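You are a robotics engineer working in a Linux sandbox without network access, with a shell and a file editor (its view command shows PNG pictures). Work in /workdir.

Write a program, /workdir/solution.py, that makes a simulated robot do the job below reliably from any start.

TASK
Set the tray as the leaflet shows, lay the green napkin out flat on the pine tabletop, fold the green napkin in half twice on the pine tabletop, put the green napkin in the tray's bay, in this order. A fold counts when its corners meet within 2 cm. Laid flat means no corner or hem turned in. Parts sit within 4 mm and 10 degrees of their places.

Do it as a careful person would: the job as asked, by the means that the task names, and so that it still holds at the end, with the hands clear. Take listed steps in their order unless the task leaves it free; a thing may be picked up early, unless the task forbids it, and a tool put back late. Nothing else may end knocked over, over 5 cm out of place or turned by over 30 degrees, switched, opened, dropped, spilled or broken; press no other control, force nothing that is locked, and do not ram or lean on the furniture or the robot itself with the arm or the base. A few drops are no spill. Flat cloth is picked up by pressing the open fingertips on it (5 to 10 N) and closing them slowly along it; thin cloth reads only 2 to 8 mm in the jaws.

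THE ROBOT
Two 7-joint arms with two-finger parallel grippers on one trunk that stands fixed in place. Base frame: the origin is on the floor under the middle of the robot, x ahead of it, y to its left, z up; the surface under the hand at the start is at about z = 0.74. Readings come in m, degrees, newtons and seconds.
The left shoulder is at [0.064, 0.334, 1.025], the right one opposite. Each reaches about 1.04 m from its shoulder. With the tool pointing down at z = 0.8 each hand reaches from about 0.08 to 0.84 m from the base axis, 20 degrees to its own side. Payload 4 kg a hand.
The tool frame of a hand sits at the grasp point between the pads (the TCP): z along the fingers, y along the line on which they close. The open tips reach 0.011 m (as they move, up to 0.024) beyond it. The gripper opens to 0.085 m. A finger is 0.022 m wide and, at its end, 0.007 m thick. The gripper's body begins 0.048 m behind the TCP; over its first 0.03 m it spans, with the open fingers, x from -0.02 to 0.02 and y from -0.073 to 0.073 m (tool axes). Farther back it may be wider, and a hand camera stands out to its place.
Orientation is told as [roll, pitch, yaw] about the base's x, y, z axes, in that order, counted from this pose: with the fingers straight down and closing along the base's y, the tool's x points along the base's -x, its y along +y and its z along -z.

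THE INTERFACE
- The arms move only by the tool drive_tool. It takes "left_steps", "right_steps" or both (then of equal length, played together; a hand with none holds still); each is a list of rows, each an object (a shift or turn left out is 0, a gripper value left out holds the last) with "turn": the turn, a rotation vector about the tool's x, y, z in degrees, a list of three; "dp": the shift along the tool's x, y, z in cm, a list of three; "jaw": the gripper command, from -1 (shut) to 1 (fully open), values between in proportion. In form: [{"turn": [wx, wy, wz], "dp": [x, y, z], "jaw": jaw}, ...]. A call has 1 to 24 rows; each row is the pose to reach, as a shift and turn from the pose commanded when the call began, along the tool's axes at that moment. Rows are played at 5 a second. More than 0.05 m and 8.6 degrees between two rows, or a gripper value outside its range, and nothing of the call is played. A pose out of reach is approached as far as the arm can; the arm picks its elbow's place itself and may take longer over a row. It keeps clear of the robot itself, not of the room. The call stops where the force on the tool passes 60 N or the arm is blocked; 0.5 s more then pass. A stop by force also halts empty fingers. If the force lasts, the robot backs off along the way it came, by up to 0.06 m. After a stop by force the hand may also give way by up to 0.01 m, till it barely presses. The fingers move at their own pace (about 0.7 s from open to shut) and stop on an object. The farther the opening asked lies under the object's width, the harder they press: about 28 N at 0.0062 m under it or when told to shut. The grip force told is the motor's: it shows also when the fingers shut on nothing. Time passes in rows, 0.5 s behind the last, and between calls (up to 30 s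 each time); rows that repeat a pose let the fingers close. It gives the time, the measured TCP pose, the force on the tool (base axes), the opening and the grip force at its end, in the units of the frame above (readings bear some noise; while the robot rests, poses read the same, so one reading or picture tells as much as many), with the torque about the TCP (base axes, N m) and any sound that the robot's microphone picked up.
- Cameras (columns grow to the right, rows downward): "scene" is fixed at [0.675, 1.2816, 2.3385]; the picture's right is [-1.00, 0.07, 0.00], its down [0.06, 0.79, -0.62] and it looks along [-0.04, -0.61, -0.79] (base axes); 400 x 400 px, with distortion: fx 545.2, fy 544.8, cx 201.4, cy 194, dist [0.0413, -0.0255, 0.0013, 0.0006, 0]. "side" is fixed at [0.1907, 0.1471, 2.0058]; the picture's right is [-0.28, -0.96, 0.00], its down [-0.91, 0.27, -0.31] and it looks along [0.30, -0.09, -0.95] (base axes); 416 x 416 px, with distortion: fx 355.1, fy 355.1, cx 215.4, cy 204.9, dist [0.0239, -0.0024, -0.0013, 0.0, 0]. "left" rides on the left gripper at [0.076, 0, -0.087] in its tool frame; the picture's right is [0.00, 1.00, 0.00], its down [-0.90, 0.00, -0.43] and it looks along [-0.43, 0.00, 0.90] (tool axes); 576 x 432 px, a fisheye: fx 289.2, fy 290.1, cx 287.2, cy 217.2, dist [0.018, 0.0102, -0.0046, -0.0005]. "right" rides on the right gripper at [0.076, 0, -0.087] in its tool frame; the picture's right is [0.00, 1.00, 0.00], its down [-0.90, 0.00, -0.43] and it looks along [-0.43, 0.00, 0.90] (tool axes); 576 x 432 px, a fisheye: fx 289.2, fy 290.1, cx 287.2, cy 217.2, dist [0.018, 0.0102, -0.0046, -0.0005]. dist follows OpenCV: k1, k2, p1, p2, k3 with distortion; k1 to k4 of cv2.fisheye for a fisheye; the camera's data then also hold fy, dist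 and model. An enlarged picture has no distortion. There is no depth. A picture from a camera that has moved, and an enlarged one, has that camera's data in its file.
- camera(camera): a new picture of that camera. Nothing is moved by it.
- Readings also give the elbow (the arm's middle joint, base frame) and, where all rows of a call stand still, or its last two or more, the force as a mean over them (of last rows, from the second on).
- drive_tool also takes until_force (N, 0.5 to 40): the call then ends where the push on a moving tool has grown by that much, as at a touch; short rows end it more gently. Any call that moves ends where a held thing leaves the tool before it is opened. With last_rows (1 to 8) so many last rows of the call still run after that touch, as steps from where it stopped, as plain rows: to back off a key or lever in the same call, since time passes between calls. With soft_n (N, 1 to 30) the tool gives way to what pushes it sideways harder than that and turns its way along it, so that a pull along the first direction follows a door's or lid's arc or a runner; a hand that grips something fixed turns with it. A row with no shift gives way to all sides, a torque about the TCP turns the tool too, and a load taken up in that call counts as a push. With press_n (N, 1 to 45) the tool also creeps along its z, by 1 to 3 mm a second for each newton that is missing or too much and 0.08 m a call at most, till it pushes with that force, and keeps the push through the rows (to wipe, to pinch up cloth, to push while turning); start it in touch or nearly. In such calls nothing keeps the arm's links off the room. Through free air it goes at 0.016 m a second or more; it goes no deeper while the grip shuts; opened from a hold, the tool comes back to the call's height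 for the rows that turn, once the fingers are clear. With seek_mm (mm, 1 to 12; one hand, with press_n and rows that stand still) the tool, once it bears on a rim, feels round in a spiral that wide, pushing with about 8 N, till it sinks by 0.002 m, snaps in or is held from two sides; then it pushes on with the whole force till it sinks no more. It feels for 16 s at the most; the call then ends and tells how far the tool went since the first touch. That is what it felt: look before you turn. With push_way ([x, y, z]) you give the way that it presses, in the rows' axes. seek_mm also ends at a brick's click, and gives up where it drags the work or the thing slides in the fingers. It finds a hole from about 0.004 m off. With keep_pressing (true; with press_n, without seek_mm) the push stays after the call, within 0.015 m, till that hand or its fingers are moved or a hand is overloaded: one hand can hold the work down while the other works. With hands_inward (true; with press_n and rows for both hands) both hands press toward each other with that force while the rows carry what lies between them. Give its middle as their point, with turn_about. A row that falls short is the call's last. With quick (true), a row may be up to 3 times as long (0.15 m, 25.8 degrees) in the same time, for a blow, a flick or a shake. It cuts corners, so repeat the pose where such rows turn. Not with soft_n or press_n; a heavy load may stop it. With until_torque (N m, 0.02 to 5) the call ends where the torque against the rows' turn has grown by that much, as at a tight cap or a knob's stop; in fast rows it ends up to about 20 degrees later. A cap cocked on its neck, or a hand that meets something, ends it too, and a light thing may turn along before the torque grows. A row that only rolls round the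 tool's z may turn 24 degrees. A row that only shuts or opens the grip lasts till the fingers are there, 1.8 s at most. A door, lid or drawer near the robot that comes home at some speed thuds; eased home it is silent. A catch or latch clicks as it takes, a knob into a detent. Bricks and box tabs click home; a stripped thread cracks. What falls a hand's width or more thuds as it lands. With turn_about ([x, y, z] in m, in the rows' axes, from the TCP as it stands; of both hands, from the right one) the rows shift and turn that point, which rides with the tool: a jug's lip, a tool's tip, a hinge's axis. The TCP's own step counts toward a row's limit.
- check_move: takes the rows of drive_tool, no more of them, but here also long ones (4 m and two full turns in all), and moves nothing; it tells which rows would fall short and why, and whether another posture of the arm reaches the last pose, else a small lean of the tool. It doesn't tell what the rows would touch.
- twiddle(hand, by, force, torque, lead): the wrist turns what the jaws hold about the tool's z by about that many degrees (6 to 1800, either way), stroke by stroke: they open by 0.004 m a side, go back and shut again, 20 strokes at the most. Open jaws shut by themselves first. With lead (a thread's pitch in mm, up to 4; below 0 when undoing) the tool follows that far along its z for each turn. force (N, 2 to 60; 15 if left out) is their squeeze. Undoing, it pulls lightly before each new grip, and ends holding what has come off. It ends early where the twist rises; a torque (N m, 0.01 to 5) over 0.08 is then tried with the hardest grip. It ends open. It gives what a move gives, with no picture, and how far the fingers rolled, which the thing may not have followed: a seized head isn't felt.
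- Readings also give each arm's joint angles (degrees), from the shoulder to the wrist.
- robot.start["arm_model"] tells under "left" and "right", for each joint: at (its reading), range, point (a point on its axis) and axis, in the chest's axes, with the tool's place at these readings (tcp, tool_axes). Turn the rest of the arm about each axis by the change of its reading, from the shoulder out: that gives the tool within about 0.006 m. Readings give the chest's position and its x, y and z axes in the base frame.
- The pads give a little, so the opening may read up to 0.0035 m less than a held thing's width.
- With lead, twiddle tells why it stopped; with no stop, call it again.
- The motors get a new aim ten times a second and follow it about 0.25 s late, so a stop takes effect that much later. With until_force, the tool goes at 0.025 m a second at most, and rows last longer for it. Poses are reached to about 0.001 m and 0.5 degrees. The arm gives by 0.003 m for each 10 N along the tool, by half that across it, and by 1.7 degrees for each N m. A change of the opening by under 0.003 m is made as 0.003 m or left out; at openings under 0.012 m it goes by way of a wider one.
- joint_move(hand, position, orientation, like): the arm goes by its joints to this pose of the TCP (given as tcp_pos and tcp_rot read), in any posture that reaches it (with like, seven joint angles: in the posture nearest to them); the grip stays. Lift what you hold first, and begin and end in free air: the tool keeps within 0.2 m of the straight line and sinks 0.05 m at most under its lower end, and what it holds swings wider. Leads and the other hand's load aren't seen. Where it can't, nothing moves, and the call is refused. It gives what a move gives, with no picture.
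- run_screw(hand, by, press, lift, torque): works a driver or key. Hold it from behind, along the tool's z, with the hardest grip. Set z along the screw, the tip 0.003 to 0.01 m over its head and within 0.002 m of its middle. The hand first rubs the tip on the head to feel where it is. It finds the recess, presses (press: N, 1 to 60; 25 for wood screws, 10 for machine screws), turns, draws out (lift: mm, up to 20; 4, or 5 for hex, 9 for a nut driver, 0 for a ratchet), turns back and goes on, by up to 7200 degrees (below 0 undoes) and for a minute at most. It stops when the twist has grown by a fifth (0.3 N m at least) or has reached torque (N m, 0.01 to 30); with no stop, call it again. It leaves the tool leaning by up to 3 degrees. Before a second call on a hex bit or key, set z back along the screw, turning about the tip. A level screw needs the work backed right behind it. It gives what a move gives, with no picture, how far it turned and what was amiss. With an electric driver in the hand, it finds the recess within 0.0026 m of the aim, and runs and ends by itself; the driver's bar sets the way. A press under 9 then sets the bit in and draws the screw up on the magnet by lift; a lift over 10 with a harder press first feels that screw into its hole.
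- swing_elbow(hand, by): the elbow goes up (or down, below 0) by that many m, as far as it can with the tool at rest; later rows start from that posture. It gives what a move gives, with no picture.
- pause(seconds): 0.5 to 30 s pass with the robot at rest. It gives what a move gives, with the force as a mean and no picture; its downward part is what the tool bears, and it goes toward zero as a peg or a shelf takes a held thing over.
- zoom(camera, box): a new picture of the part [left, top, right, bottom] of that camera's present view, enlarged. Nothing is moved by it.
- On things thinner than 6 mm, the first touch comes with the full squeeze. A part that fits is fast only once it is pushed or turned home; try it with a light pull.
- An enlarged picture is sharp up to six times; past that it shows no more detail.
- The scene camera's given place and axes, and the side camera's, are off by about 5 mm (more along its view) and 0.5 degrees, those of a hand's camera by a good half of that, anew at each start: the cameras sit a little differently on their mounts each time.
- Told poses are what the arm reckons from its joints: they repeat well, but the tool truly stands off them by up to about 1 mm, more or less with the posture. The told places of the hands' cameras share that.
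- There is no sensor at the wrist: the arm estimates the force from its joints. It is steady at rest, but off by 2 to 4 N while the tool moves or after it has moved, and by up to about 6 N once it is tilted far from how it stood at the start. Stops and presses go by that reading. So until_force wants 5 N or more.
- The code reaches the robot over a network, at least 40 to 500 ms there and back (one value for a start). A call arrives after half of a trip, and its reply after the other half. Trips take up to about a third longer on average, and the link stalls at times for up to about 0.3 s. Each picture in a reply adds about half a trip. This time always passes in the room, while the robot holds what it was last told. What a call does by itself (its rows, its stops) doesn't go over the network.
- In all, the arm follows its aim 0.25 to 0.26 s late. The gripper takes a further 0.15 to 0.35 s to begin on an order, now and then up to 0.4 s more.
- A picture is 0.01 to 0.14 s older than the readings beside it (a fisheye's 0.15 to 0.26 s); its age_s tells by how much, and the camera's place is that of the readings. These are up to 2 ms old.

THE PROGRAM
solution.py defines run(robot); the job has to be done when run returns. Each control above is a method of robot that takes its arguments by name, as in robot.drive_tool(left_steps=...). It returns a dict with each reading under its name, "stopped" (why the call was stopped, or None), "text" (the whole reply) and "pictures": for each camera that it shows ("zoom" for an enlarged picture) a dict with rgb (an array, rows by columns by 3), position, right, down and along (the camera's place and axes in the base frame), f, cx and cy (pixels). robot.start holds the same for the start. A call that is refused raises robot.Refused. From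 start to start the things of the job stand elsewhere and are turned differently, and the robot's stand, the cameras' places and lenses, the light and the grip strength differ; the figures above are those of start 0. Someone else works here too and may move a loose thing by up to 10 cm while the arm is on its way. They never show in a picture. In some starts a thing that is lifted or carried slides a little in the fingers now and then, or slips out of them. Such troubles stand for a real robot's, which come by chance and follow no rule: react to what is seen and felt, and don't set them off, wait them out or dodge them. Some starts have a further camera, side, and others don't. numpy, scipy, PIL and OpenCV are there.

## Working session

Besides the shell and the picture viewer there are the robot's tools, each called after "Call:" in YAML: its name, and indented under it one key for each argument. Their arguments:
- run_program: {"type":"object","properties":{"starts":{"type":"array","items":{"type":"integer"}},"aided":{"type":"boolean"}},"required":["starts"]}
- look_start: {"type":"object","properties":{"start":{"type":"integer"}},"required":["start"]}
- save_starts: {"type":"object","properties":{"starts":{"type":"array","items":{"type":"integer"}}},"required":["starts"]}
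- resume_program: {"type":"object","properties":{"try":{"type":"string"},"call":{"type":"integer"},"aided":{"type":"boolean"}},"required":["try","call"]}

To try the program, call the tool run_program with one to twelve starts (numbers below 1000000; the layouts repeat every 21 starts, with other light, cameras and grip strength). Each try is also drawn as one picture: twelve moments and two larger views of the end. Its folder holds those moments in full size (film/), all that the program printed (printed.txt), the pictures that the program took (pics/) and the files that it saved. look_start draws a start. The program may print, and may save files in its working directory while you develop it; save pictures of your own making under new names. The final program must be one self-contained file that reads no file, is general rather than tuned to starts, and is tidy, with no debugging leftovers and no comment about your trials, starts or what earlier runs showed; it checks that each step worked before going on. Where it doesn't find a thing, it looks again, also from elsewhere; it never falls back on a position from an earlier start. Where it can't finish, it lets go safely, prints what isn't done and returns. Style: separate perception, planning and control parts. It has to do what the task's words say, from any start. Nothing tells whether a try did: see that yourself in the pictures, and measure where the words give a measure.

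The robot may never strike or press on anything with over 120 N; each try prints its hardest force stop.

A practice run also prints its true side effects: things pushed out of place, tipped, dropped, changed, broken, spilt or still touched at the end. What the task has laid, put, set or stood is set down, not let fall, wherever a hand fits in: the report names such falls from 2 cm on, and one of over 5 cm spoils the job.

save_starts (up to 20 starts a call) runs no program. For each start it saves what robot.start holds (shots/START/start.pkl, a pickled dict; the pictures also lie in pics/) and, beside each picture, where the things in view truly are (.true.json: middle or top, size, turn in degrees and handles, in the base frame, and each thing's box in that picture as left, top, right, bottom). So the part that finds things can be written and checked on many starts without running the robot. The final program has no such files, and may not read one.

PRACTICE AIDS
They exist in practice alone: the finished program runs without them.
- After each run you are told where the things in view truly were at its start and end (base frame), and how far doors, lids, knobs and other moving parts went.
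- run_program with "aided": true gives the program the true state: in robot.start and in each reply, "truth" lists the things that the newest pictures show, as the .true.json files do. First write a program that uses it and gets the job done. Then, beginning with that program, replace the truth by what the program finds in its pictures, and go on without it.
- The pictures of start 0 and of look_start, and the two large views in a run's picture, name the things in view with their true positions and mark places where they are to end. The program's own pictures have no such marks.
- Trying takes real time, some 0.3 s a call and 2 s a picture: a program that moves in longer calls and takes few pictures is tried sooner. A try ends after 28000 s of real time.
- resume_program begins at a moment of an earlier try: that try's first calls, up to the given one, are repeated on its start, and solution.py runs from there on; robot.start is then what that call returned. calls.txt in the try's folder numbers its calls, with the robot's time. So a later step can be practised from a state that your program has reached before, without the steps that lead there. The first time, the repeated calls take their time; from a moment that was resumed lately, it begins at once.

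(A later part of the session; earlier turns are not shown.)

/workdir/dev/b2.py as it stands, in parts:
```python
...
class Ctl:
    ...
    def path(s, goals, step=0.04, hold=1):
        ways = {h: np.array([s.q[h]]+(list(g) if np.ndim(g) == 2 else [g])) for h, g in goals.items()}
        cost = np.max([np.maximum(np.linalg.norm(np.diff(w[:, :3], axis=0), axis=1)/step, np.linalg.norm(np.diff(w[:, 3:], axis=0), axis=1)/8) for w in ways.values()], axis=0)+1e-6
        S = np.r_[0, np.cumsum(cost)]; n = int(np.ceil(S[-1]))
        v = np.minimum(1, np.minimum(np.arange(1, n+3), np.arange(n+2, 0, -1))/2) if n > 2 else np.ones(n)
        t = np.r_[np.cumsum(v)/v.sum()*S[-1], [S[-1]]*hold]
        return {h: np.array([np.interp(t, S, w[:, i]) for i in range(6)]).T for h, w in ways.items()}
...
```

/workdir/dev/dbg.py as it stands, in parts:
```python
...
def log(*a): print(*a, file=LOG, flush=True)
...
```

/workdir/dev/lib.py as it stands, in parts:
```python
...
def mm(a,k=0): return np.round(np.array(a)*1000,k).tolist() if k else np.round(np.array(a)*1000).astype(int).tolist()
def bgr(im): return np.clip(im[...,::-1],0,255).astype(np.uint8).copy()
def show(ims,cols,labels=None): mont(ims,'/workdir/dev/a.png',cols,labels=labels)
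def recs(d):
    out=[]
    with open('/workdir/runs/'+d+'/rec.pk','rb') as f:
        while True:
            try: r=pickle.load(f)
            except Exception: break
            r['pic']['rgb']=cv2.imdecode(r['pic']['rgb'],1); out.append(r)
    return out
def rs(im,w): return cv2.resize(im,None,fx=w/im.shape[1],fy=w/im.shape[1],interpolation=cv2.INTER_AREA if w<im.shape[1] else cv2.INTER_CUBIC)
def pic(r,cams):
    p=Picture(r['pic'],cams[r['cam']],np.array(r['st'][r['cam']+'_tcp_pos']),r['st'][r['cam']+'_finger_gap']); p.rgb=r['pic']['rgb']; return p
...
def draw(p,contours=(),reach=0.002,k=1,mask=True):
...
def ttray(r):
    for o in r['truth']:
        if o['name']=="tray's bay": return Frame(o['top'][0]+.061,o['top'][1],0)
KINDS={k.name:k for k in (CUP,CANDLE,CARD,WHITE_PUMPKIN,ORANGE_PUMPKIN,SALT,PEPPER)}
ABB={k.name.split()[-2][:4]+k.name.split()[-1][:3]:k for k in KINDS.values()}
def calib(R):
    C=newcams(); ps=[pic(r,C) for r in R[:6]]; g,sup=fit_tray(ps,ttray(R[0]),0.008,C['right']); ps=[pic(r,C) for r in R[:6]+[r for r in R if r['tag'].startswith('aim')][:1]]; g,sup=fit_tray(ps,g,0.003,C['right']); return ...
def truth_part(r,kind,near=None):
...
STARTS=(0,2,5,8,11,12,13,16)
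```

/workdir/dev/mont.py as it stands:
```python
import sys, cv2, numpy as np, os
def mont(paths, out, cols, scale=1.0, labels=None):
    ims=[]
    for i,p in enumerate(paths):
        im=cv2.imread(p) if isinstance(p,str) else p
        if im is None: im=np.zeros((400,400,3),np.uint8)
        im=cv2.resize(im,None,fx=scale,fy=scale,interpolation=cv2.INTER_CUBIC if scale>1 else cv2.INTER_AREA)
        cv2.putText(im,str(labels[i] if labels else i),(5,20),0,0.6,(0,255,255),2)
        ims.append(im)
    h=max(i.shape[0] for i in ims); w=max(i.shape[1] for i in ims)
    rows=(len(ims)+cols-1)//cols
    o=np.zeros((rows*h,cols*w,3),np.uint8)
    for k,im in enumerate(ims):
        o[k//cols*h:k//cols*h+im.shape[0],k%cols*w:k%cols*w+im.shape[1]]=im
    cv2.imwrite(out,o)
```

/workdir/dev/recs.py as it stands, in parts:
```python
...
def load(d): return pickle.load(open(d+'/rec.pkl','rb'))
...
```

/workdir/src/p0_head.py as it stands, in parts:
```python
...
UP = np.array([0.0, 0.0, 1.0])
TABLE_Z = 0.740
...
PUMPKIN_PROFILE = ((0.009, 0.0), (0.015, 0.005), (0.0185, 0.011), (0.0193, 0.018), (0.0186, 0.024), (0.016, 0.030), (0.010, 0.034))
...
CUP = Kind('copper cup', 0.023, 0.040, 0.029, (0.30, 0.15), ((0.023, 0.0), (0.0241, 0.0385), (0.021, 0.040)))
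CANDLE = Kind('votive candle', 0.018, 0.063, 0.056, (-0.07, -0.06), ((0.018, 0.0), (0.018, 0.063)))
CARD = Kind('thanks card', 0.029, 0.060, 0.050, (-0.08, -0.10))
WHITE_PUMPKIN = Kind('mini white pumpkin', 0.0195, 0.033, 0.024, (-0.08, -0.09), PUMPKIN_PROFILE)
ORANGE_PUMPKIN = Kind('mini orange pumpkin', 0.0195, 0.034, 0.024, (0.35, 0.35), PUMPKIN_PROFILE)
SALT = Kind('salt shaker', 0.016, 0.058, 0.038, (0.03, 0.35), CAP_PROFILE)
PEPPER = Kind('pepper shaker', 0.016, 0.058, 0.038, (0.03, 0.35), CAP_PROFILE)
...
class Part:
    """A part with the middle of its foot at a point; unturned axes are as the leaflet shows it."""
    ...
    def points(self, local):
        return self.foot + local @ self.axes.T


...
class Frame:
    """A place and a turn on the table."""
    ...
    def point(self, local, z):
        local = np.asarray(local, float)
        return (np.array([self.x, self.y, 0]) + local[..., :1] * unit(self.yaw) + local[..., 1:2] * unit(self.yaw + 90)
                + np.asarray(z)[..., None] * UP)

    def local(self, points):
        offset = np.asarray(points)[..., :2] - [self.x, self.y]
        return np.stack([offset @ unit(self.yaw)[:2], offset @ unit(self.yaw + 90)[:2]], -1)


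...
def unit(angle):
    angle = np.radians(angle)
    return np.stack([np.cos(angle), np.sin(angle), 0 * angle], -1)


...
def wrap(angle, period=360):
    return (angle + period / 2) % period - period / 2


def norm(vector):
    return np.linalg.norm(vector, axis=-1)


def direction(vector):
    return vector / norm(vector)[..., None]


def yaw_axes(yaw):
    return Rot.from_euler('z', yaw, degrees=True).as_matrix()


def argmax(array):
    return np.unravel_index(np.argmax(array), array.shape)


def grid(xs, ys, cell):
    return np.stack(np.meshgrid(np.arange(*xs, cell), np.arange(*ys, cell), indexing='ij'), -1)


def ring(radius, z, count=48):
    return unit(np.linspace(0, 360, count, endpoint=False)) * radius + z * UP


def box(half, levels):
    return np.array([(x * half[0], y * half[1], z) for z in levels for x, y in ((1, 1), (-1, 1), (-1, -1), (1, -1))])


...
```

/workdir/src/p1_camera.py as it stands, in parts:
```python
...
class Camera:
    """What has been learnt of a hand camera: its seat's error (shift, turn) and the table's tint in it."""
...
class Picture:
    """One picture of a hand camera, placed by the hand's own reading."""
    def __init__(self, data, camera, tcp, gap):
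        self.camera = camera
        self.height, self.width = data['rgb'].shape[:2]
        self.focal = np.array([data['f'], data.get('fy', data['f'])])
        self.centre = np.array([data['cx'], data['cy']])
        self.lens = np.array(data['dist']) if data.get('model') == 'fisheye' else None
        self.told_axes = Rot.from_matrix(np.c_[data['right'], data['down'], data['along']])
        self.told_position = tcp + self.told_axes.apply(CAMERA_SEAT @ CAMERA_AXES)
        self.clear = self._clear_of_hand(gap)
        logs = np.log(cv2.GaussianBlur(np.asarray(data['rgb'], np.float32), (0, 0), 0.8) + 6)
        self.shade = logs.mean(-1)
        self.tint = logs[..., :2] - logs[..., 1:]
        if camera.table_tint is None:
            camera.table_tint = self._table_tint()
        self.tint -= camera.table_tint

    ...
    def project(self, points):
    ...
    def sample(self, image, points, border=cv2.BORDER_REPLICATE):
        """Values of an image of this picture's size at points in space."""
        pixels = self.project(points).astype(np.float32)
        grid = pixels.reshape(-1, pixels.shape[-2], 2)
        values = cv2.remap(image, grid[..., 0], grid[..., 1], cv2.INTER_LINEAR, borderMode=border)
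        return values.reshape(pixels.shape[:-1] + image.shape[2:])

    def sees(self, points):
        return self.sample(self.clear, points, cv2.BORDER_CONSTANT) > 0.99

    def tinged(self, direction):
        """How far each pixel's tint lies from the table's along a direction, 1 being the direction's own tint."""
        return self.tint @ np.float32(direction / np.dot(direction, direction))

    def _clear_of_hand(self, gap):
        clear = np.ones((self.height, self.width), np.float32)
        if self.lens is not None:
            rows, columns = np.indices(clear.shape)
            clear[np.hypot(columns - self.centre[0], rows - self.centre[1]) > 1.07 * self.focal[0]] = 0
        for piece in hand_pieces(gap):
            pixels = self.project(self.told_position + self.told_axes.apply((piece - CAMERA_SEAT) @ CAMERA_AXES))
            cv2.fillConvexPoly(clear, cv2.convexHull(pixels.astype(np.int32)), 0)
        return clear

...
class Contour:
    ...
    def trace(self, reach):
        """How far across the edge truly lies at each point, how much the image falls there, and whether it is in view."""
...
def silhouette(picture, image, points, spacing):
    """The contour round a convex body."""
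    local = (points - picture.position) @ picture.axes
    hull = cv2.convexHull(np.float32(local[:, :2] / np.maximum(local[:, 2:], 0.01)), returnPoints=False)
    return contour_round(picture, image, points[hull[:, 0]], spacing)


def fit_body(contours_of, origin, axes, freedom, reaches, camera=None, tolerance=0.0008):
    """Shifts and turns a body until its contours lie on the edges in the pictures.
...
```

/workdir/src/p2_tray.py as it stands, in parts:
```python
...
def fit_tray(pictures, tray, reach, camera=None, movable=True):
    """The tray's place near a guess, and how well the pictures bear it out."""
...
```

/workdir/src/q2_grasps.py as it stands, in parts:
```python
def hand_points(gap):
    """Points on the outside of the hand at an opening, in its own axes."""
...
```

View /workdir/dev/a.png

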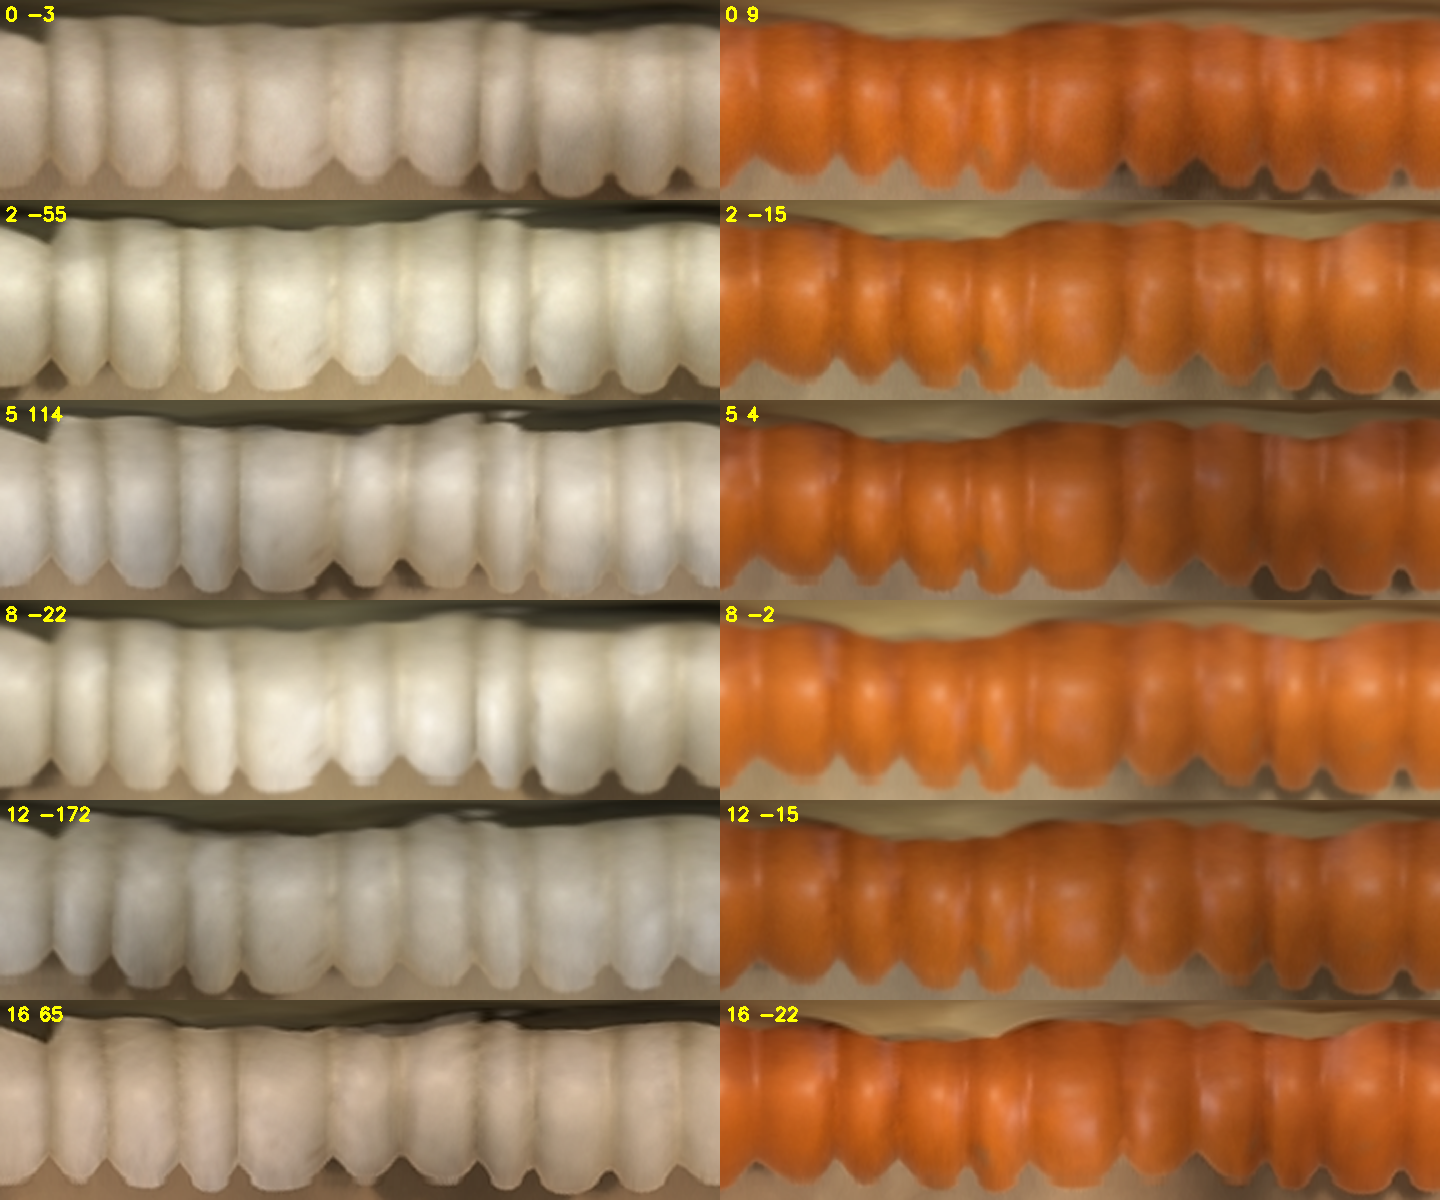

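```bash
cd /workdir && python3 - <<'EOF'
s=open('/workdir/src/p0_head.py').read()
s=s.replace("(-0.08, -0.09), PUMPKIN_PROFILE)","(-0.08, -0.09), PUMPKIN_PROFILE,\n                     (25, 54, 90, 120, 166, 201, 239, 266, 305, 340))")
s=s.replace("(0.35, 0.35), PUMPKIN_PROFILE)","(0.35, 0.35), PUMPKIN_PROFILE,\n                      (18, 58, 90, 124, 155, 202, 238, 273, 301, 340))")
open('/workdir/src/p0_head.py','w').write(s)
s=open('/workdir/src/p1_camera.py').read()
a=s.index("    def tinged"); b=s.index("    def _clear_of_hand")
s=s[:a]+'''    def tinged(self, tint):
        """How far each pixel lies from the table's tint (0) toward another (1)."""
        return self.tint @ np.float32(tint / np.dot(tint, tint))

    def likeness(self, tint):
        """From 0 to 1, how much each pixel looks like a tint."""
        return np.clip(self.tinged(tint) - abs(self.tinged([-tint[1], tint[0]])), 0, 1)

'''+s[b:]
open('/workdir/src/p1_camera.py','w').write(s)
EOF
cat > src/p3_parts.py <<'EOF'


def shape_of(kind):
    if kind is CARD:
        return box((0.0012, CARD.radius), [0, CARD.height + 0.0005])
    return np.vstack([ring(radius, z) for radius, z in kind.profile])


def part_contours(picture, part, hidden):
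    """The edges of a part's tint, leaving out what lies under a height over its foot."""
    shape = shape_of(part.kind)
    shape[:, 2] = np.maximum(shape[:, 2], hidden)
    return [silhouette(picture, np.clip(picture.tinged(part.kind.tint), -0.7, 1.3), part.points(shape), 0.0012)]


def fit_part(picture, part, freedom, reach, hidden=0.0):
    """A part's place near a guess; freedom is as for fit_body."""
    origin, axes, support = fit_body(
        lambda *place: part_contours(picture, Part(part.kind, *place), hidden), part.foot, part.axes, np.array(freedom),
        np.r_[np.geomspace(reach, 0.002, 4), 0.0015], tolerance=0.0012)
    return Part(part.kind, origin, axes, support)


def fit_standing(picture, part, reach):
    """The same for a part on the table, where a candle's side does not show and the card's foot is in its block."""
    hidden = {CANDLE: CANDLE.height, CARD: 0.010}.get(part.kind, 0.0)
    return fit_part(picture, part, [0.02, 0.02, 0, 0, 0, 15 * (part.kind is CARD)], reach, hidden)


def pumpkin_turn(picture, part):
    """The yaw at which a pumpkin's grooves best match the notches in its outline, and how well they do."""
    bearings = np.arange(360.0)
    rim = part.foot + np.array([unit(bearings) * radius + 0.018 * UP for radius in np.r_[0.017:0.0196:0.0005]])
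    body = picture.sample(np.clip(picture.tinged(part.kind.tint), 0, 1), rim).mean(0)
    grooves = np.exp(-(wrap(bearings[:, None] - part.kind.grooves) / 6) ** 2).sum(1)
    notches, grooves = (direction(wave - ndimage.gaussian_filter1d(wave, 14, mode='wrap')) for wave in (1e-6 * bearings - body, grooves))
    match = np.array([notches @ np.roll(grooves, turn) for turn in range(360)])
    return wrap(match.argmax()), match.max()


def has_stem(picture, part):
    top = part.foot + part.kind.height * UP
    middle = picture.sample(picture.shade, Frame(*top[:2], 0).point(grid((-0.006, 0.0061), (-0.006, 0.0061), 0.001), top[2]))
    return np.percentile(picture.sample(picture.shade, top + ring(0.011, 0)), 30) - ndimage.gaussian_filter(middle, 1.5).min() > 0.25


def shaker_brightness(picture, part):
    """How much brighter a shaker's filling is than the table round it."""
    around = unit(np.r_[0:360:6])
    facing = around[around @ direction(picture.position - part.foot) > -0.05]
    filling = part.foot + np.array([facing * 0.0152 + z * UP for z in (0.040, 0.042, 0.044)])
    return np.median(picture.sample(picture.shade, filling)) - np.median(picture.sample(picture.shade, part.foot + around * 0.04))


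def spot_parts(picture, kind, centre, half):
    """Parts of a kind that a picture shows standing on the table within a square, the surest first."""
    cell, foot_z = 0.002, TABLE_Z + (0.006 if kind is CARD else 0.0)
    x, y = np.moveaxis(grid((-0.042, 0.043), (-0.042, 0.043), cell), -1, 0)
    if kind is CARD:
        top, turns = CARD.height, np.r_[-90:90:6]
    else:
        (radius, top), turns = max(kind.profile), [0]
    cells = Frame(*centre[:2], 0).point(grid((-half, half), (-half, half), cell), foot_z + top)
    view, seen = picture.sample(picture.likeness(kind.tint), cells), picture.sees(cells)

    def mean(mask):
        return cv2.filter2D(view * seen, -1, np.float32(mask / mask.sum()))

    scores = []
    for turn in turns:
        if kind is CARD:
            across, along = np.moveaxis(Frame(0, 0, turn).local(np.dstack([x, y])), -1, 0)
            line, short = abs(across) < 0.0016, abs(along) < 0.027
            flanks = [mean(short & (abs(across - side) < 0.0016)) for side in (-0.006, 0.006)]
            scores.append(mean(line & short) - mean(line & (abs(along) > 0.033)) - np.minimum(*flanks))
        else:
            scores.append(mean(np.hypot(x, y) < radius) - mean(abs(np.hypot(x, y) - radius - 0.006) < 0.004))
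    score, turn = np.max(scores, axis=0) * seen, np.argmax(scores, axis=0)
    found = []
    for peak in zip(*np.nonzero((score == ndimage.maximum_filter(score, 15)) & (score > 0.25))):
        part = fit_standing(picture, Part(kind, cells[peak] - top * UP, yaw_axes(turns[turn[peak]])), 0.008)
        in_view = picture.sees(part.points(shape_of(kind))).mean()
        if kind in (CANDLE, WHITE_PUMPKIN) and has_stem(picture, part) != (kind is WHITE_PUMPKIN):
            continue
        found.append(replace(part, support=part.support * in_view))
    return sorted(found, key=lambda part: -part.support)
EOF
cat > dev/t8.py <<'EOF'
import sys,time; sys.path.insert(0,'/workdir/dev')
from lib import *
from collections import defaultdict
D=defaultdict(list); F=defaultdict(list); Y=[]
for s in STARTS:
    R=recs('027_start%d'%s); C,g=calib(R); T=ttray(R[0]); t0=time.time()
    for r in R:
        st=r['tag'].split()[0]
        if st not in ('parts','look','pre'): continue
        p=pic(r,C)
        if st=='parts': c,half,ks=p.position,0.2,list(KINDS.values())[:-1]
        else:
            k=ABB[r['tag'].split()[1]]; t=truth_part(r,k)
            if t is None: continue
            c,half,ks=t.foot,0.04,list(KINDS.values())[:-1]
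        for k in ks:
            names=[k.name]+(['pepper shaker'] if k is SALT else []); tr=[o for o in r['truth'] if o['name'] in names]; hit=set()
            for f in spot_parts(p,k,c,half):
                d=[norm(np.array(o['centre'][:2])-f.foot[:2]) for o in tr]
                if d and min(d)<0.008:
                    o=tr[np.argmin(d)]; hit.add(np.argmin(d)); D[st,k.name].append(f.support)
                    if k.grooves: y,m=pumpkin_turn(p,f); Y.append((st,k.name[5],round(wrap(y-o['yaw']-90)),round(m,2)))
                    if k is SALT: D[st,'bright',o['name']].append(shaker_brightness(p,f))
                else:
                    o=min([o for o in r['truth'] if 'centre' in o],key=lambda o:norm(np.array(o['centre'][:2])-f.foot[:2]))
                    if f.support>0.4: F[st,k.name].append((round(f.support,2),o['name'].split()[-1][:5] if norm(np.array(o['centre'][:2])-f.foot[:2])<.03 else mm(g.local(f.foot))))
            for i,o in enumerate(tr):
                if i not in hit and abs(np.array(o['centre'][:2])-c[:2]).max()<half*.75 and p.sees(np.array([o['centre']]*2)).all(): print('miss',s,r['tag'],o['name'],mm(np.array(o['centre'])-p.position))
    print(s,time.time()-t0)
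for k,v in sorted(D.items()): print(k,len(v),np.percentile(v,[0,10,50,100]).round(2))
for k,v in sorted(F.items()): print('FALSE',k,sorted(v,key=lambda a:-a[0])[:8])
print(sorted(Y))
EOF
python3 dev/t8.py
```

```text
miss 0 pre thancar thanks card [-58, -4, -181]
0 8.448080062866211
2 8.806075096130371
5 7.421276330947876
miss 8 pre thancar thanks card [-55, 23, -170]
8 7.7024712562561035
miss 11 look votican votive candle [-40, -52, -190]
11 6.125090599060059
miss 12 pre thancar thanks card [-61, -2, -177]
12 8.832407712936401
13 5.631973505020142
miss 16 pre thancar thanks card [-61, 1, -177]
16 7.238088607788086
('look', 'bright', 'pepper shaker') 6 [-0.83 -0.72 -0.57 -0.53]
('look', 'bright', 'salt shaker') 6 [0.08 0.1  0.15 0.33]
('look', 'copper cup') 16 [0.56 0.58 0.73 1.  ]
('look', 'mini orange pumpkin') 6 [0.78 0.79 0.81 0.83]
('look', 'mini white pumpkin') 6 [0.82 0.84 0.88 0.9 ]
('look', 'salt shaker') 12 [0.99 1.   1.   1.  ]
('look', 'thanks card') 8 [0.98 0.99 1.   1.  ]
('look', 'votive candle') 15 [1. 1. 1. 1.]
('parts', 'bright', 'pepper shaker') 9 [-0.78 -0.77 -0.72 -0.57]
('parts', 'bright', 'salt shaker') 12 [-0.19 -0.09  0.06  0.31]
('parts', 'copper cup') 23 [0.33 0.46 0.66 1.  ]
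('parts', 'mini orange pumpkin') 9 [0.54 0.55 0.58 0.73]
('parts', 'mini white pumpkin') 9 [0.55 0.61 0.81 0.98]
('parts', 'salt shaker') 21 [0.42 0.52 0.71 1.  ]
('parts', 'thanks card') 8 [0.58 0.6  0.66 0.95]
('parts', 'votive candle') 22 [0.47 0.51 0.63 0.88]
('pre', 'bright', 'pepper shaker') 6 [-0.93 -0.88 -0.61 -0.53]
('pre', 'bright', 'salt shaker') 6 [0.03 0.06 0.15 0.37]
('pre', 'copper cup') 17 [0.69 0.81 0.94 1.  ]
('pre', 'mini orange pumpkin') 6 [0.89 0.91 0.95 0.97]
('pre', 'mini white pumpkin') 6 [0.86 0.86 0.91 0.97]
('pre', 'salt shaker') 12 [0.91 0.93 1.   1.  ]
('pre', 'thanks card') 2 [1. 1. 1. 1.]
('pre', 'votive candle') 16 [0.89 0.95 0.99 1.  ]
FALSE ('look', 'mini orange pumpkin') [(0.47, 'cup'), (0.45, 'cup'), (0.43, 'cup'), (0.43, 'cup'), (0.42, 'cup'), (0.42, 'cup'), (0.42, 'cup'), (0.42, 'cup')]
FALSE ('look', 'salt shaker') [(0.51, 'pumpk'), (0.46, 'pumpk'), (0.46, 'pumpk'), (0.41, 'pumpk')]
FALSE ('look', 'thanks card') [(0.43, [227, -199]), (0.43, [228, -195]), (0.43, 'card'), (0.42, 'card')]
FALSE ('parts', 'mini orange pumpkin') [(0.92, 'cup'), (0.73, 'cup'), (0.72, 'cup'), (0.7, 'cup'), (0.64, 'cup'), (0.63, 'cup'), (0.61, 'cup'), (0.6, 'cup')]
FALSE ('parts', 'salt shaker') [(0.5, 'pumpk'), (0.43, 'pumpk'), (0.41, 'pumpk'), (0.41, 'pumpk'), (0.4, 'pumpk'), (0.4, 'pumpk'), (0.4, 'pumpk')]
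FALSE ('parts', 'thanks card') [(0.43, [221, -121]), (0.42, 'shake'), (0.41, [206, -65]), (0.41, [206, -64])]
FALSE ('parts', 'votive candle') [(0.47, 'candl')]
FALSE ('pre', 'mini orange pumpkin') [(0.52, 'cup'), (0.44, 'cup'), (0.44, 'cup'), (0.43, 'cup'), (0.43, 'cup'), (0.42, 'cup'), (0.42, 'cup'), (0.42, 'cup')]
FALSE ('pre', 'salt shaker') [(0.61, 'pumpk'), (0.61, 'pumpk'), (0.59, 'pumpk'), (0.57, 'pumpk'), (0.57, 'pumpk'), (0.57, 'pumpk'), (0.56, 'pumpk'), (0.54, 'pumpk')]
FALSE ('pre', 'thanks card') [(0.42, [-102, -429])]
[('look', 'o', -1, 0.96), ('look', 'o', 0, 0.94), ('look', 'o', 0, 0.95), ('look', 'o', 0, 0.95), ('look', 'o', 0, 0.96), ('look', 'o', 0, 0.96), ('look', 'w', -1, 0.97), ('look', 'w', 0, 0.83), ('look', 'w', 0, 0.88), ('look', 'w', 0, 0.89), ('look', 'w', 0, 0.91), ('look', 'w', 0, 0.91), ('parts', 'o', -179, 0.64), ('parts', 'o', -143, 0.52), ('parts', 'o', 0, 0.66), ('parts', 'o', 1, 0.57), ('parts', 'o', 1, 0.66), ('parts', 'o', 1, 0.67), ('parts', 'o', 2, 0.55), ('parts', 'o', 126, 0.22), ('parts', 'o', 143, 0.69), ('parts', 'w', -143, 0.42), ('parts', 'w', -1, 0.73), ('parts', 'w', 0, 0.33), ('parts', 'w', 0, 0.56), ('parts', 'w', 0, 0.64), ('parts', 'w', 0, 0.83), ('parts', 'w', 0, 0.84), ('parts', 'w', 69, 0.38), ('parts', 'w', 142, 0.6), ('pre', 'o', -138, 0.4), ('pre', 'o', -107, 0.31), ('pre', 'o', -106, 0.38), ('pre', 'o', -33, 0.27), ('pre', 'o', -1, 0.68), ('pre', 'o', 0, 0.63), ('pre', 'w', -142, 0.41), ('pre', 'w', -141, 0.35), ('pre', 'w', -109, 0.31), ('pre', 'w', -1, 0.58), ('pre', 'w', 1, 0.58), ('pre', 'w', 140, 0.61)]
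```

```bash
cd /workdir && cat > dev/t5.py <<'EOF'
import sys,time; sys.path.insert(0,'/workdir/dev')
from lib import *
ims=[];lab=[]
for s in (2,8,11,16):
    R=recs('027_start%d'%s); C,g=calib(R)
    for r in R:
        if r['tag'] in('look coppcup',):
            p=pic(r,C); f=fit_standing(p,truth_part(r,CUP),.005); u=p.project(f.foot+.04*UP).astype(int); sl=np.s_[max(u[1]-140,0):u[1]+140,max(u[0]-140,0):u[0]+140]
            ims.append(draw(p,part_contours(p,f,0),.0015)[sl]); lab.append('%d %.2f'%(s,f.support))
            ims.append(cv2.applyColorMap(np.clip(p.tinged(CUP.tint)*100+50,0,255).astype(np.uint8),cv2.COLORMAP_TURBO)[sl]); lab.append('')
show(ims,6,lab)
EOF
python3 dev/t5.py
```

```text
(no output)
```

View /workdir/dev/a.png

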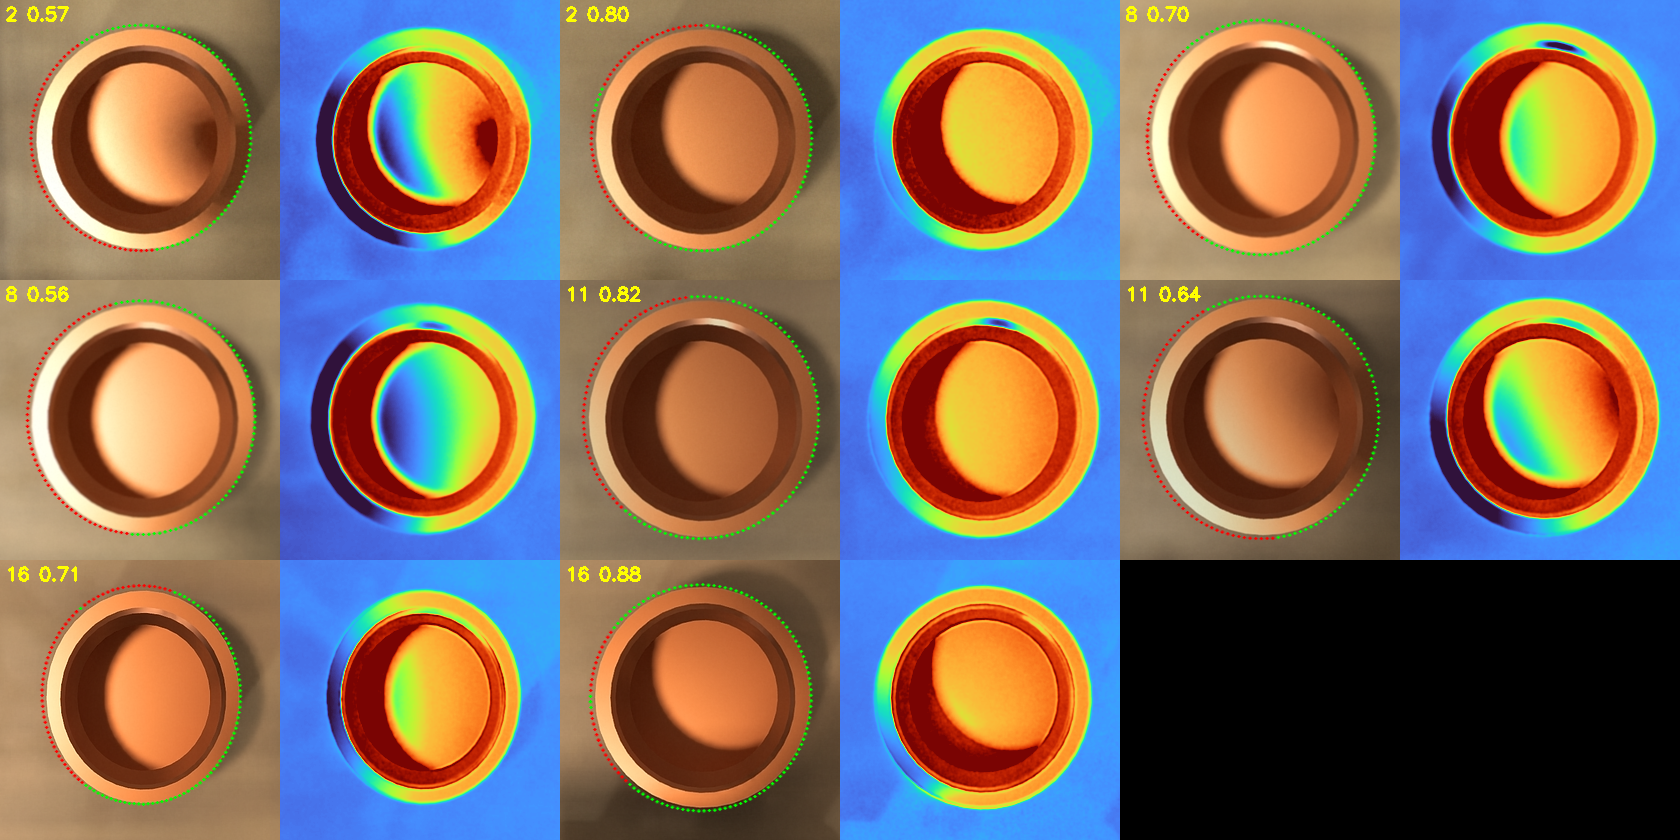

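```bash
cd /workdir && python3 - <<'EOF'
s=open('/workdir/src/p1_camera.py').read()
s=s.replace('''        logs = np.log(cv2.GaussianBlur(np.asarray(data['rgb'], np.float32), (0, 0), 0.8) + 6)
        self.shade = logs.mean(-1)
''','''        logs = np.log(cv2.GaussianBlur(np.asarray(data['rgb'], np.float32), (0, 0), 0.8) + 6)
        red = logs[..., 0]
        self.glare = np.clip((red - max(red.max() - 0.12, np.median(red) + 0.12)) / 0.08, 0, 1)
        self.shade = logs.mean(-1)
''')
open('/workdir/src/p1_camera.py','w').write(s)
s=open('/workdir/src/p3_parts.py').read()
s=s.replace('''    return [silhouette(picture, np.clip(picture.tinged(part.kind.tint), -0.7, 1.3), part.points(shape), 0.0012)]''','''    image = np.clip(picture.tinged(part.kind.tint), -0.7, 1.3)
    if part.kind in (CUP, SALT, PEPPER):
        image += (1.3 - image) * picture.glare
    return [silhouette(picture, image, part.points(shape), 0.0012)]''')
s=s.replace("grid((-half, half), (-half, half), cell), foot_z + top)","grid((-half - 0.04, half + 0.04), (-half - 0.04, half + 0.04), cell), foot_z + top)")
s=s.replace("score, turn = np.max(scores, axis=0) * seen, np.argmax(scores, axis=0)","score, turn = np.max(scores, axis=0) * seen * (abs(cells - centre)[..., :2].max(-1) < half), np.argmax(scores, axis=0)")
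open('/workdir/src/p3_parts.py','w').write(s)
EOF
cat > dev/t7.py <<'EOF'
import sys,time; sys.path.insert(0,'/workdir/dev')
from lib import *
data=[]
for s in STARTS:
    R=recs('027_start%d'%s); C,g=calib(R); T=ttray(R[0]); E=np.array([g.x-T.x,g.y-T.y,0])
    for r in R[8:]:
        if r['tag'] in('look coppcup','pre coppcup','aim coppcup'):
            t=truth_part(r,CUP)
            if t and t.support<3: data.append((r['tag'][:3],pic(r,C),t,E))
for prof in (((.023,0),(.023,.039),(.021,.04)),((.022,0),(.023,.039),(.021,.04)),((.0215,0),(.023,.039),(.021,.04)),((.021,0),(.023,.039),(.021,.04)),((.0215,0),(.023,.038),(.021,.04)),((.0215,0),(.0232,.04))):
    object.__setattr__(CUP,'profile',prof); out={}
    for st,p,t,E in data:
        hd=-p.axes[:,1]*[1,1,0]; hd/=norm(hd); f=fit_part(p,t,[.01,.01,0,0,0,0],.004); f2=fit_part(p,t,[.01,.01,.02,0,0,0],.004); o,fa,se=part_contours(p,f,0)[0].trace(.0015); e=f.foot-t.foot-E
        out.setdefault(st,[]).append([e@hd*1000,np.cross(UP,hd)@e*1000,f.support,1000*np.mean(abs(o[se&(fa>.25)])),1000*(f2.foot-t.foot)[2]])
    print(prof,*[(k,np.median(v,0).round(2).tolist()) for k,v in out.items()])
EOF
python3 dev/t7.py
```

```text
((0.023, 0), (0.023, 0.039), (0.021, 0.04)) ('loo', [-0.37, -0.17, 1.0, 0.44, 3.63]) ('pre', [-1.12, -0.03, 0.9, nan, 3.24]) ('aim', [-1.1, -0.36, 0.61, 0.36, 4.41])
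((0.022, 0), (0.023, 0.039), (0.021, 0.04)) ('loo', [-0.37, -0.17, 1.0, 0.44, 3.63]) ('pre', [-0.7, 0.06, 0.7, nan, 5.26]) ('aim', [-0.01, -0.27, 0.63, 0.38, 5.97])
((0.0215, 0), (0.023, 0.039), (0.021, 0.04)) ('loo', [-0.37, -0.17, 1.0, 0.44, 3.63]) ('pre', [-1.45, -0.02, 0.71, nan, 6.47]) ('aim', [0.48, -0.36, 0.6, 0.43, 6.8])
((0.021, 0), (0.023, 0.039), (0.021, 0.04)) ('loo', [-0.37, -0.17, 1.0, 0.44, 3.63]) ('pre', [-1.51, -0.12, 0.72, nan, 7.7]) ('aim', [0.98, -0.38, 0.59, 0.42, 7.6])
((0.0215, 0), (0.023, 0.038), (0.021, 0.04)) ('loo', [-0.43, -0.06, 0.88, 0.53, 4.63]) ('pre', [-1.2, -0.09, 0.7, nan, 8.08]) ('aim', [0.45, -0.3, 0.56, 0.39, 8.22])
((0.0215, 0), (0.0232, 0.04)) ('loo', [-0.4, -0.28, 1.0, 0.14, 0.99]) ('pre', [-0.79, 0.0, 0.73, nan, 4.35]) ('aim', [0.47, -0.35, 0.58, 0.44, 5.06])
numpy/_core/fromnumeric.py:3860: RuntimeWarning: Mean of empty slice.
  return _methods._mean(a, axis=axis, dtype=dtype,
numpy/_core/_methods.py:144: RuntimeWarning: invalid value encountered in scalar divide
  ret = ret.dtype.type(ret / rcount)
```

```bash
cd /workdir && sed -i 's/^for prof in .*/for prof in (((.023,0),(.0232,.040)),((.023,0),(.0232,.0408)),((.0232,0),(.0232,.0415)),((.0232,0),(.0232,.0405),(.021,.042))):/' dev/t7.py && python3 dev/t7.py 2>&1 | grep -v -i 'warn\|return\|ret ='; grep -n "CUP = " src/p0_head.py
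```

```text
((0.023, 0), (0.0232, 0.04)) ('loo', [-0.4, -0.28, 1.0, 0.14, 0.99]) ('pre', [-1.07, -0.0, 0.96, nan, 1.14]) ('aim', [-1.16, -0.4, 0.81, 0.53, 2.68])
((0.023, 0), (0.0232, 0.0408)) ('loo', [-0.37, -0.3, 1.0, 0.1, 0.2]) ('pre', [-0.83, -0.06, 0.96, nan, 0.09]) ('aim', [-1.29, -0.39, 0.93, 0.36, 1.55])
((0.0232, 0), (0.0232, 0.0415)) ('loo', [-0.35, -0.3, 1.0, 0.11, -0.5]) ('pre', [-0.68, -0.11, 0.96, nan, -1.12]) ('aim', [-1.36, -0.25, 0.94, 0.22, 0.25])
((0.0232, 0), (0.0232, 0.0405), (0.021, 0.042)) ('loo', [-0.38, -0.29, 1.0, 0.11, 0.5]) ('pre', [-0.98, -0.03, 0.96, nan, 0.12]) ('aim', [-1.45, -0.37, 0.93, 0.36, 1.69])
49:CUP = Kind('copper cup', 0.023, 0.040, 0.029, (0.30, 0.15), ((0.023, 0.0), (0.0241, 0.0385), (0.021, 0.040)))
```

```bash
cd /workdir && sed -i 's/((0.023, 0.0), (0.0241, 0.0385), (0.021, 0.040))/((0.0231, 0.0), (0.0232, 0.041))/' src/p0_head.py
cat dev/truth.py; python3 - <<'EOF'
import json,glob
for s in range(21):
    T={}
    for f in sorted(glob.glob('/workdir/shots/%d/pics/*.true.json'%s)):
        d=json.load(open(f)); d=d if isinstance(d,list) else d.get('things',d)
        for o in d: T.setdefault(o['name'],o)
    t=T['guest tray']['centre']; l=T.get('tray leaflet'); c=T.get('thanks card')
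    r=lambda o: o and [round(o['centre'][0]-t[0],3),round(o['centre'][1]-t[1],3),o['yaw']]
    print(s,t[:2],r(l),r(c))
EOF
```

```text
import json,glob,numpy as np
def things(i):
    out=[]
    for f in sorted(glob.glob(f'/workdir/shots/{i}/pics/*.true.json')):
        for o in json.load(open(f))['things']:
            c=o.get('centre',o.get('top'))
            if not any(p['name']==o['name'] and np.allclose(p.get('centre',p.get('top')),c,atol=0.003) for p in out): out.append(o)
    return out
0 [0.545, -0.17] None [0.15, -0.217, -85.0]
1 [0.595, -0.07] [0.3, 0.175, -90.0] [0.189, -0.219, -87.0]
2 [0.645, -0.02] None [0.223, -0.228, -101.0]
3 [0.645, -0.07] None [0.092, -0.192, -110.0]
4 [0.545, -0.12] [0.296, 0.122, -91.0] [0.211, -0.215, -69.0]
5 [0.645, -0.07] None [0.228, -0.235, -56.0]
6 [0.595, -0.17] None [0.177, -0.254, -93.0]
7 [0.545, -0.07] None [0.158, -0.21, -91.0]
8 [0.595, -0.22] None [0.163, -0.25, -112.0]
9 [0.545, -0.12] None [0.175, -0.199, -116.0]
10 [0.495, -0.02] [0.298, 0.121, -91.0] [0.197, -0.236, -82.0]
11 [0.595, -0.17] [0.304, 0.12, -90.0] [0.246, -0.161, -127.0]
12 [0.495, -0.22] None [0.162, -0.246, -91.0]
13 [0.545, -0.07] None [0.239, -0.128, -126.0]
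14 [0.595, -0.12] None [0.154, -0.182, -96.0]
15 [0.545, -0.07] [0.304, 0.12, -90.0] [0.204, -0.24, -109.0]
16 [0.495, -0.07] [0.304, 0.12, -90.0] [0.151, -0.214, -90.0]
17 [0.545, -0.07] None [0.151, -0.219, -114.0]
18 [0.645, -0.07] None [0.161, -0.24, -88.0]
19 [0.545, -0.07] [0.297, 0.107, -91.0] [0.143, -0.185, -51.0]
20 [0.545, -0.12] [0.295, 0.128, -89.0] [0.123, -0.25, -96.0]
```

```bash
cd /workdir && cat > dev/t5.py <<'EOF'
import sys,time; sys.path.insert(0,'/workdir/dev')
from lib import *
ims=[];lab=[]
for s in (0,11,13,5):
    R=recs('027_start%d'%s); C,g=calib(R)
    for r in (R[2],R[3]):
        p=pic(r,C); cells=g.point(grid((0.1,0.45),(-0.35,0.2),0.001),TABLE_Z)[::-1,::-1]
        ims.append(bgr(p.sample(p.rgb.astype(np.float32),cells)*p.sees(cells)[...,None])); lab.append(str(s))
        if r is R[2]: ims.append(cv2.applyColorMap(np.clip(p.sample(p.tinged(np.array([-0.12,-0.2])),cells)*100+80,0,255).astype(np.uint8),cv2.COLORMAP_TURBO)); lab.append('')
    pl=[pic(r,C) for r in R if r['tag']=='call']; C['left'].table_tint=np.float32([.17,.3]); pl=[pic(r,C) for r in R if r['tag']=='call']; _,sl=fit_tray(pl,g,0.010,C['left'],False); print(s,round(sl,2),mm(C['left'].mount,1))
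show(ims,3,lab)
EOF
python3 dev/t5.py
```

```text
0 0.69 [-4.7, 6.4, 0.5, 20.8, 5.1, 2.7]
11 0.79 [-2.2, -0.3, 0.3, 0.2, 5.9, -9.0]
13 0.71 [3.9, -6.0, 1.3, -8.2, -6.6, -9.3]
5 0.79 [1.8, -0.2, 1.4, -0.5, -2.0, -3.6]
```

View /workdir/dev/a.png

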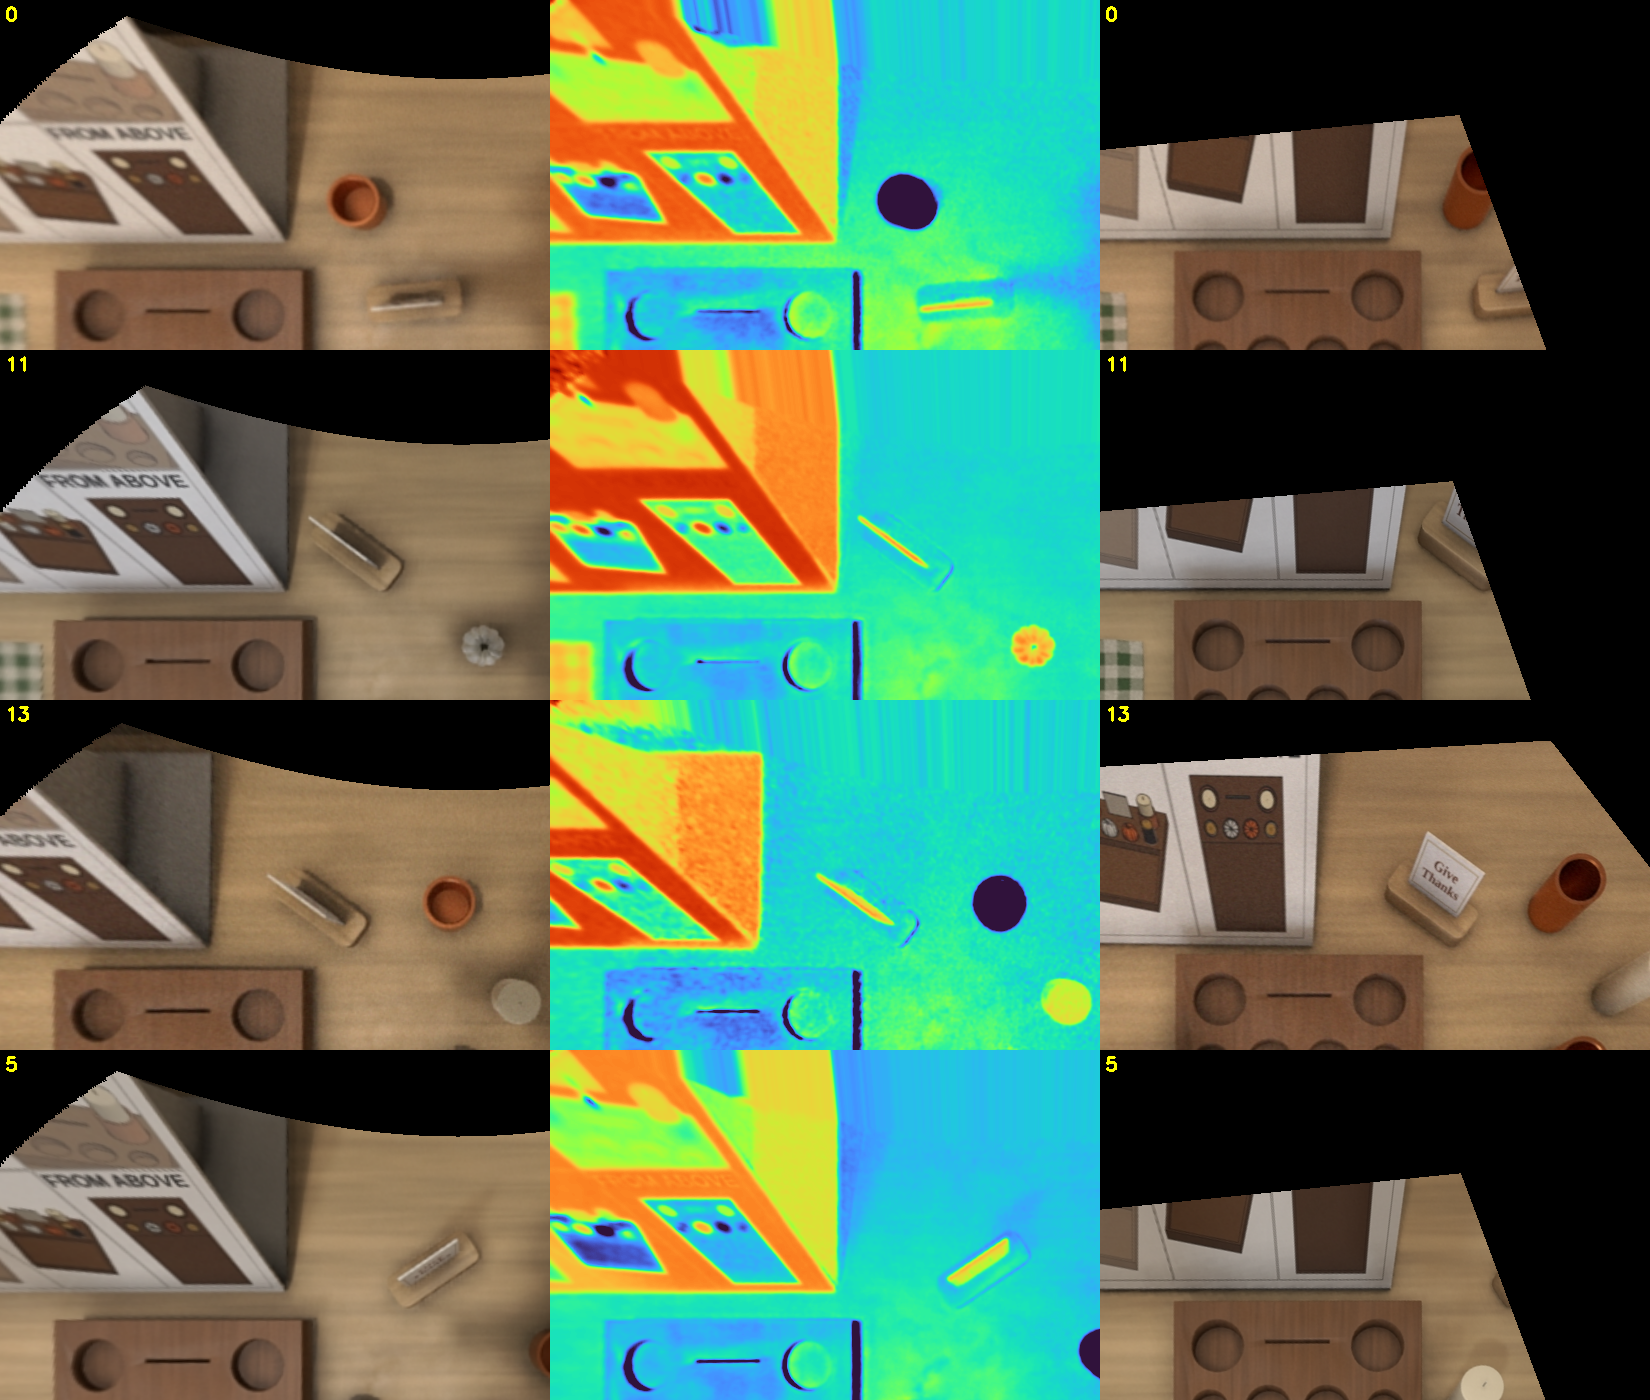

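```bash
cd /workdir && cat > dev/t5.py <<'EOF'
import sys,time; sys.path.insert(0,'/workdir/dev')
from lib import *
ims=[]
R=pickle.load(open('/workdir/runs/026_start42/rec.pkl','rb'))
for tag,cam,d,C,st in R:
    if tag in('flat0','edge1','near1') and cam=='left' or tag=='edge1':
        p=Picture(d,Camera(np.zeros(6)),np.array(st[cam+'_tcp_pos']),.085); o='right' if cam=='left' else 'left'
        A=Rot.from_euler('xyz', st[o + '_tcp_rot'], degrees=True).as_matrix() * [-1, 1, -1]; im=rs(bgr(d['rgb']),1152)
        for u in p.project(np.array(st[o+'_tcp_pos'])+hand_points(st[o+'_finger_gap'])@A.T): cv2.circle(im,tuple((2*u+.5).astype(int).tolist()),2,(0,255,0),-1)
        ims.append(rs(im,900))
st=pickle.load(open('/workdir/shots/0/start.pkl','rb'))
d=st['pictures']['left']; p=Picture(d,Camera(np.zeros(6)),np.array(st['left_tcp_pos']),.085)
show(ims,2)
EOF
python3 dev/t5.py; ls runs/027_start0/film | head -20
```

```text
00_0s.png
01_20s.png
02_43s.png
03_63s.png
04_80s.png
05_98s.png
06_110s.png
07_134s.png
08_159s.png
09_191s.png
10_226s.png
11_265s.png
```

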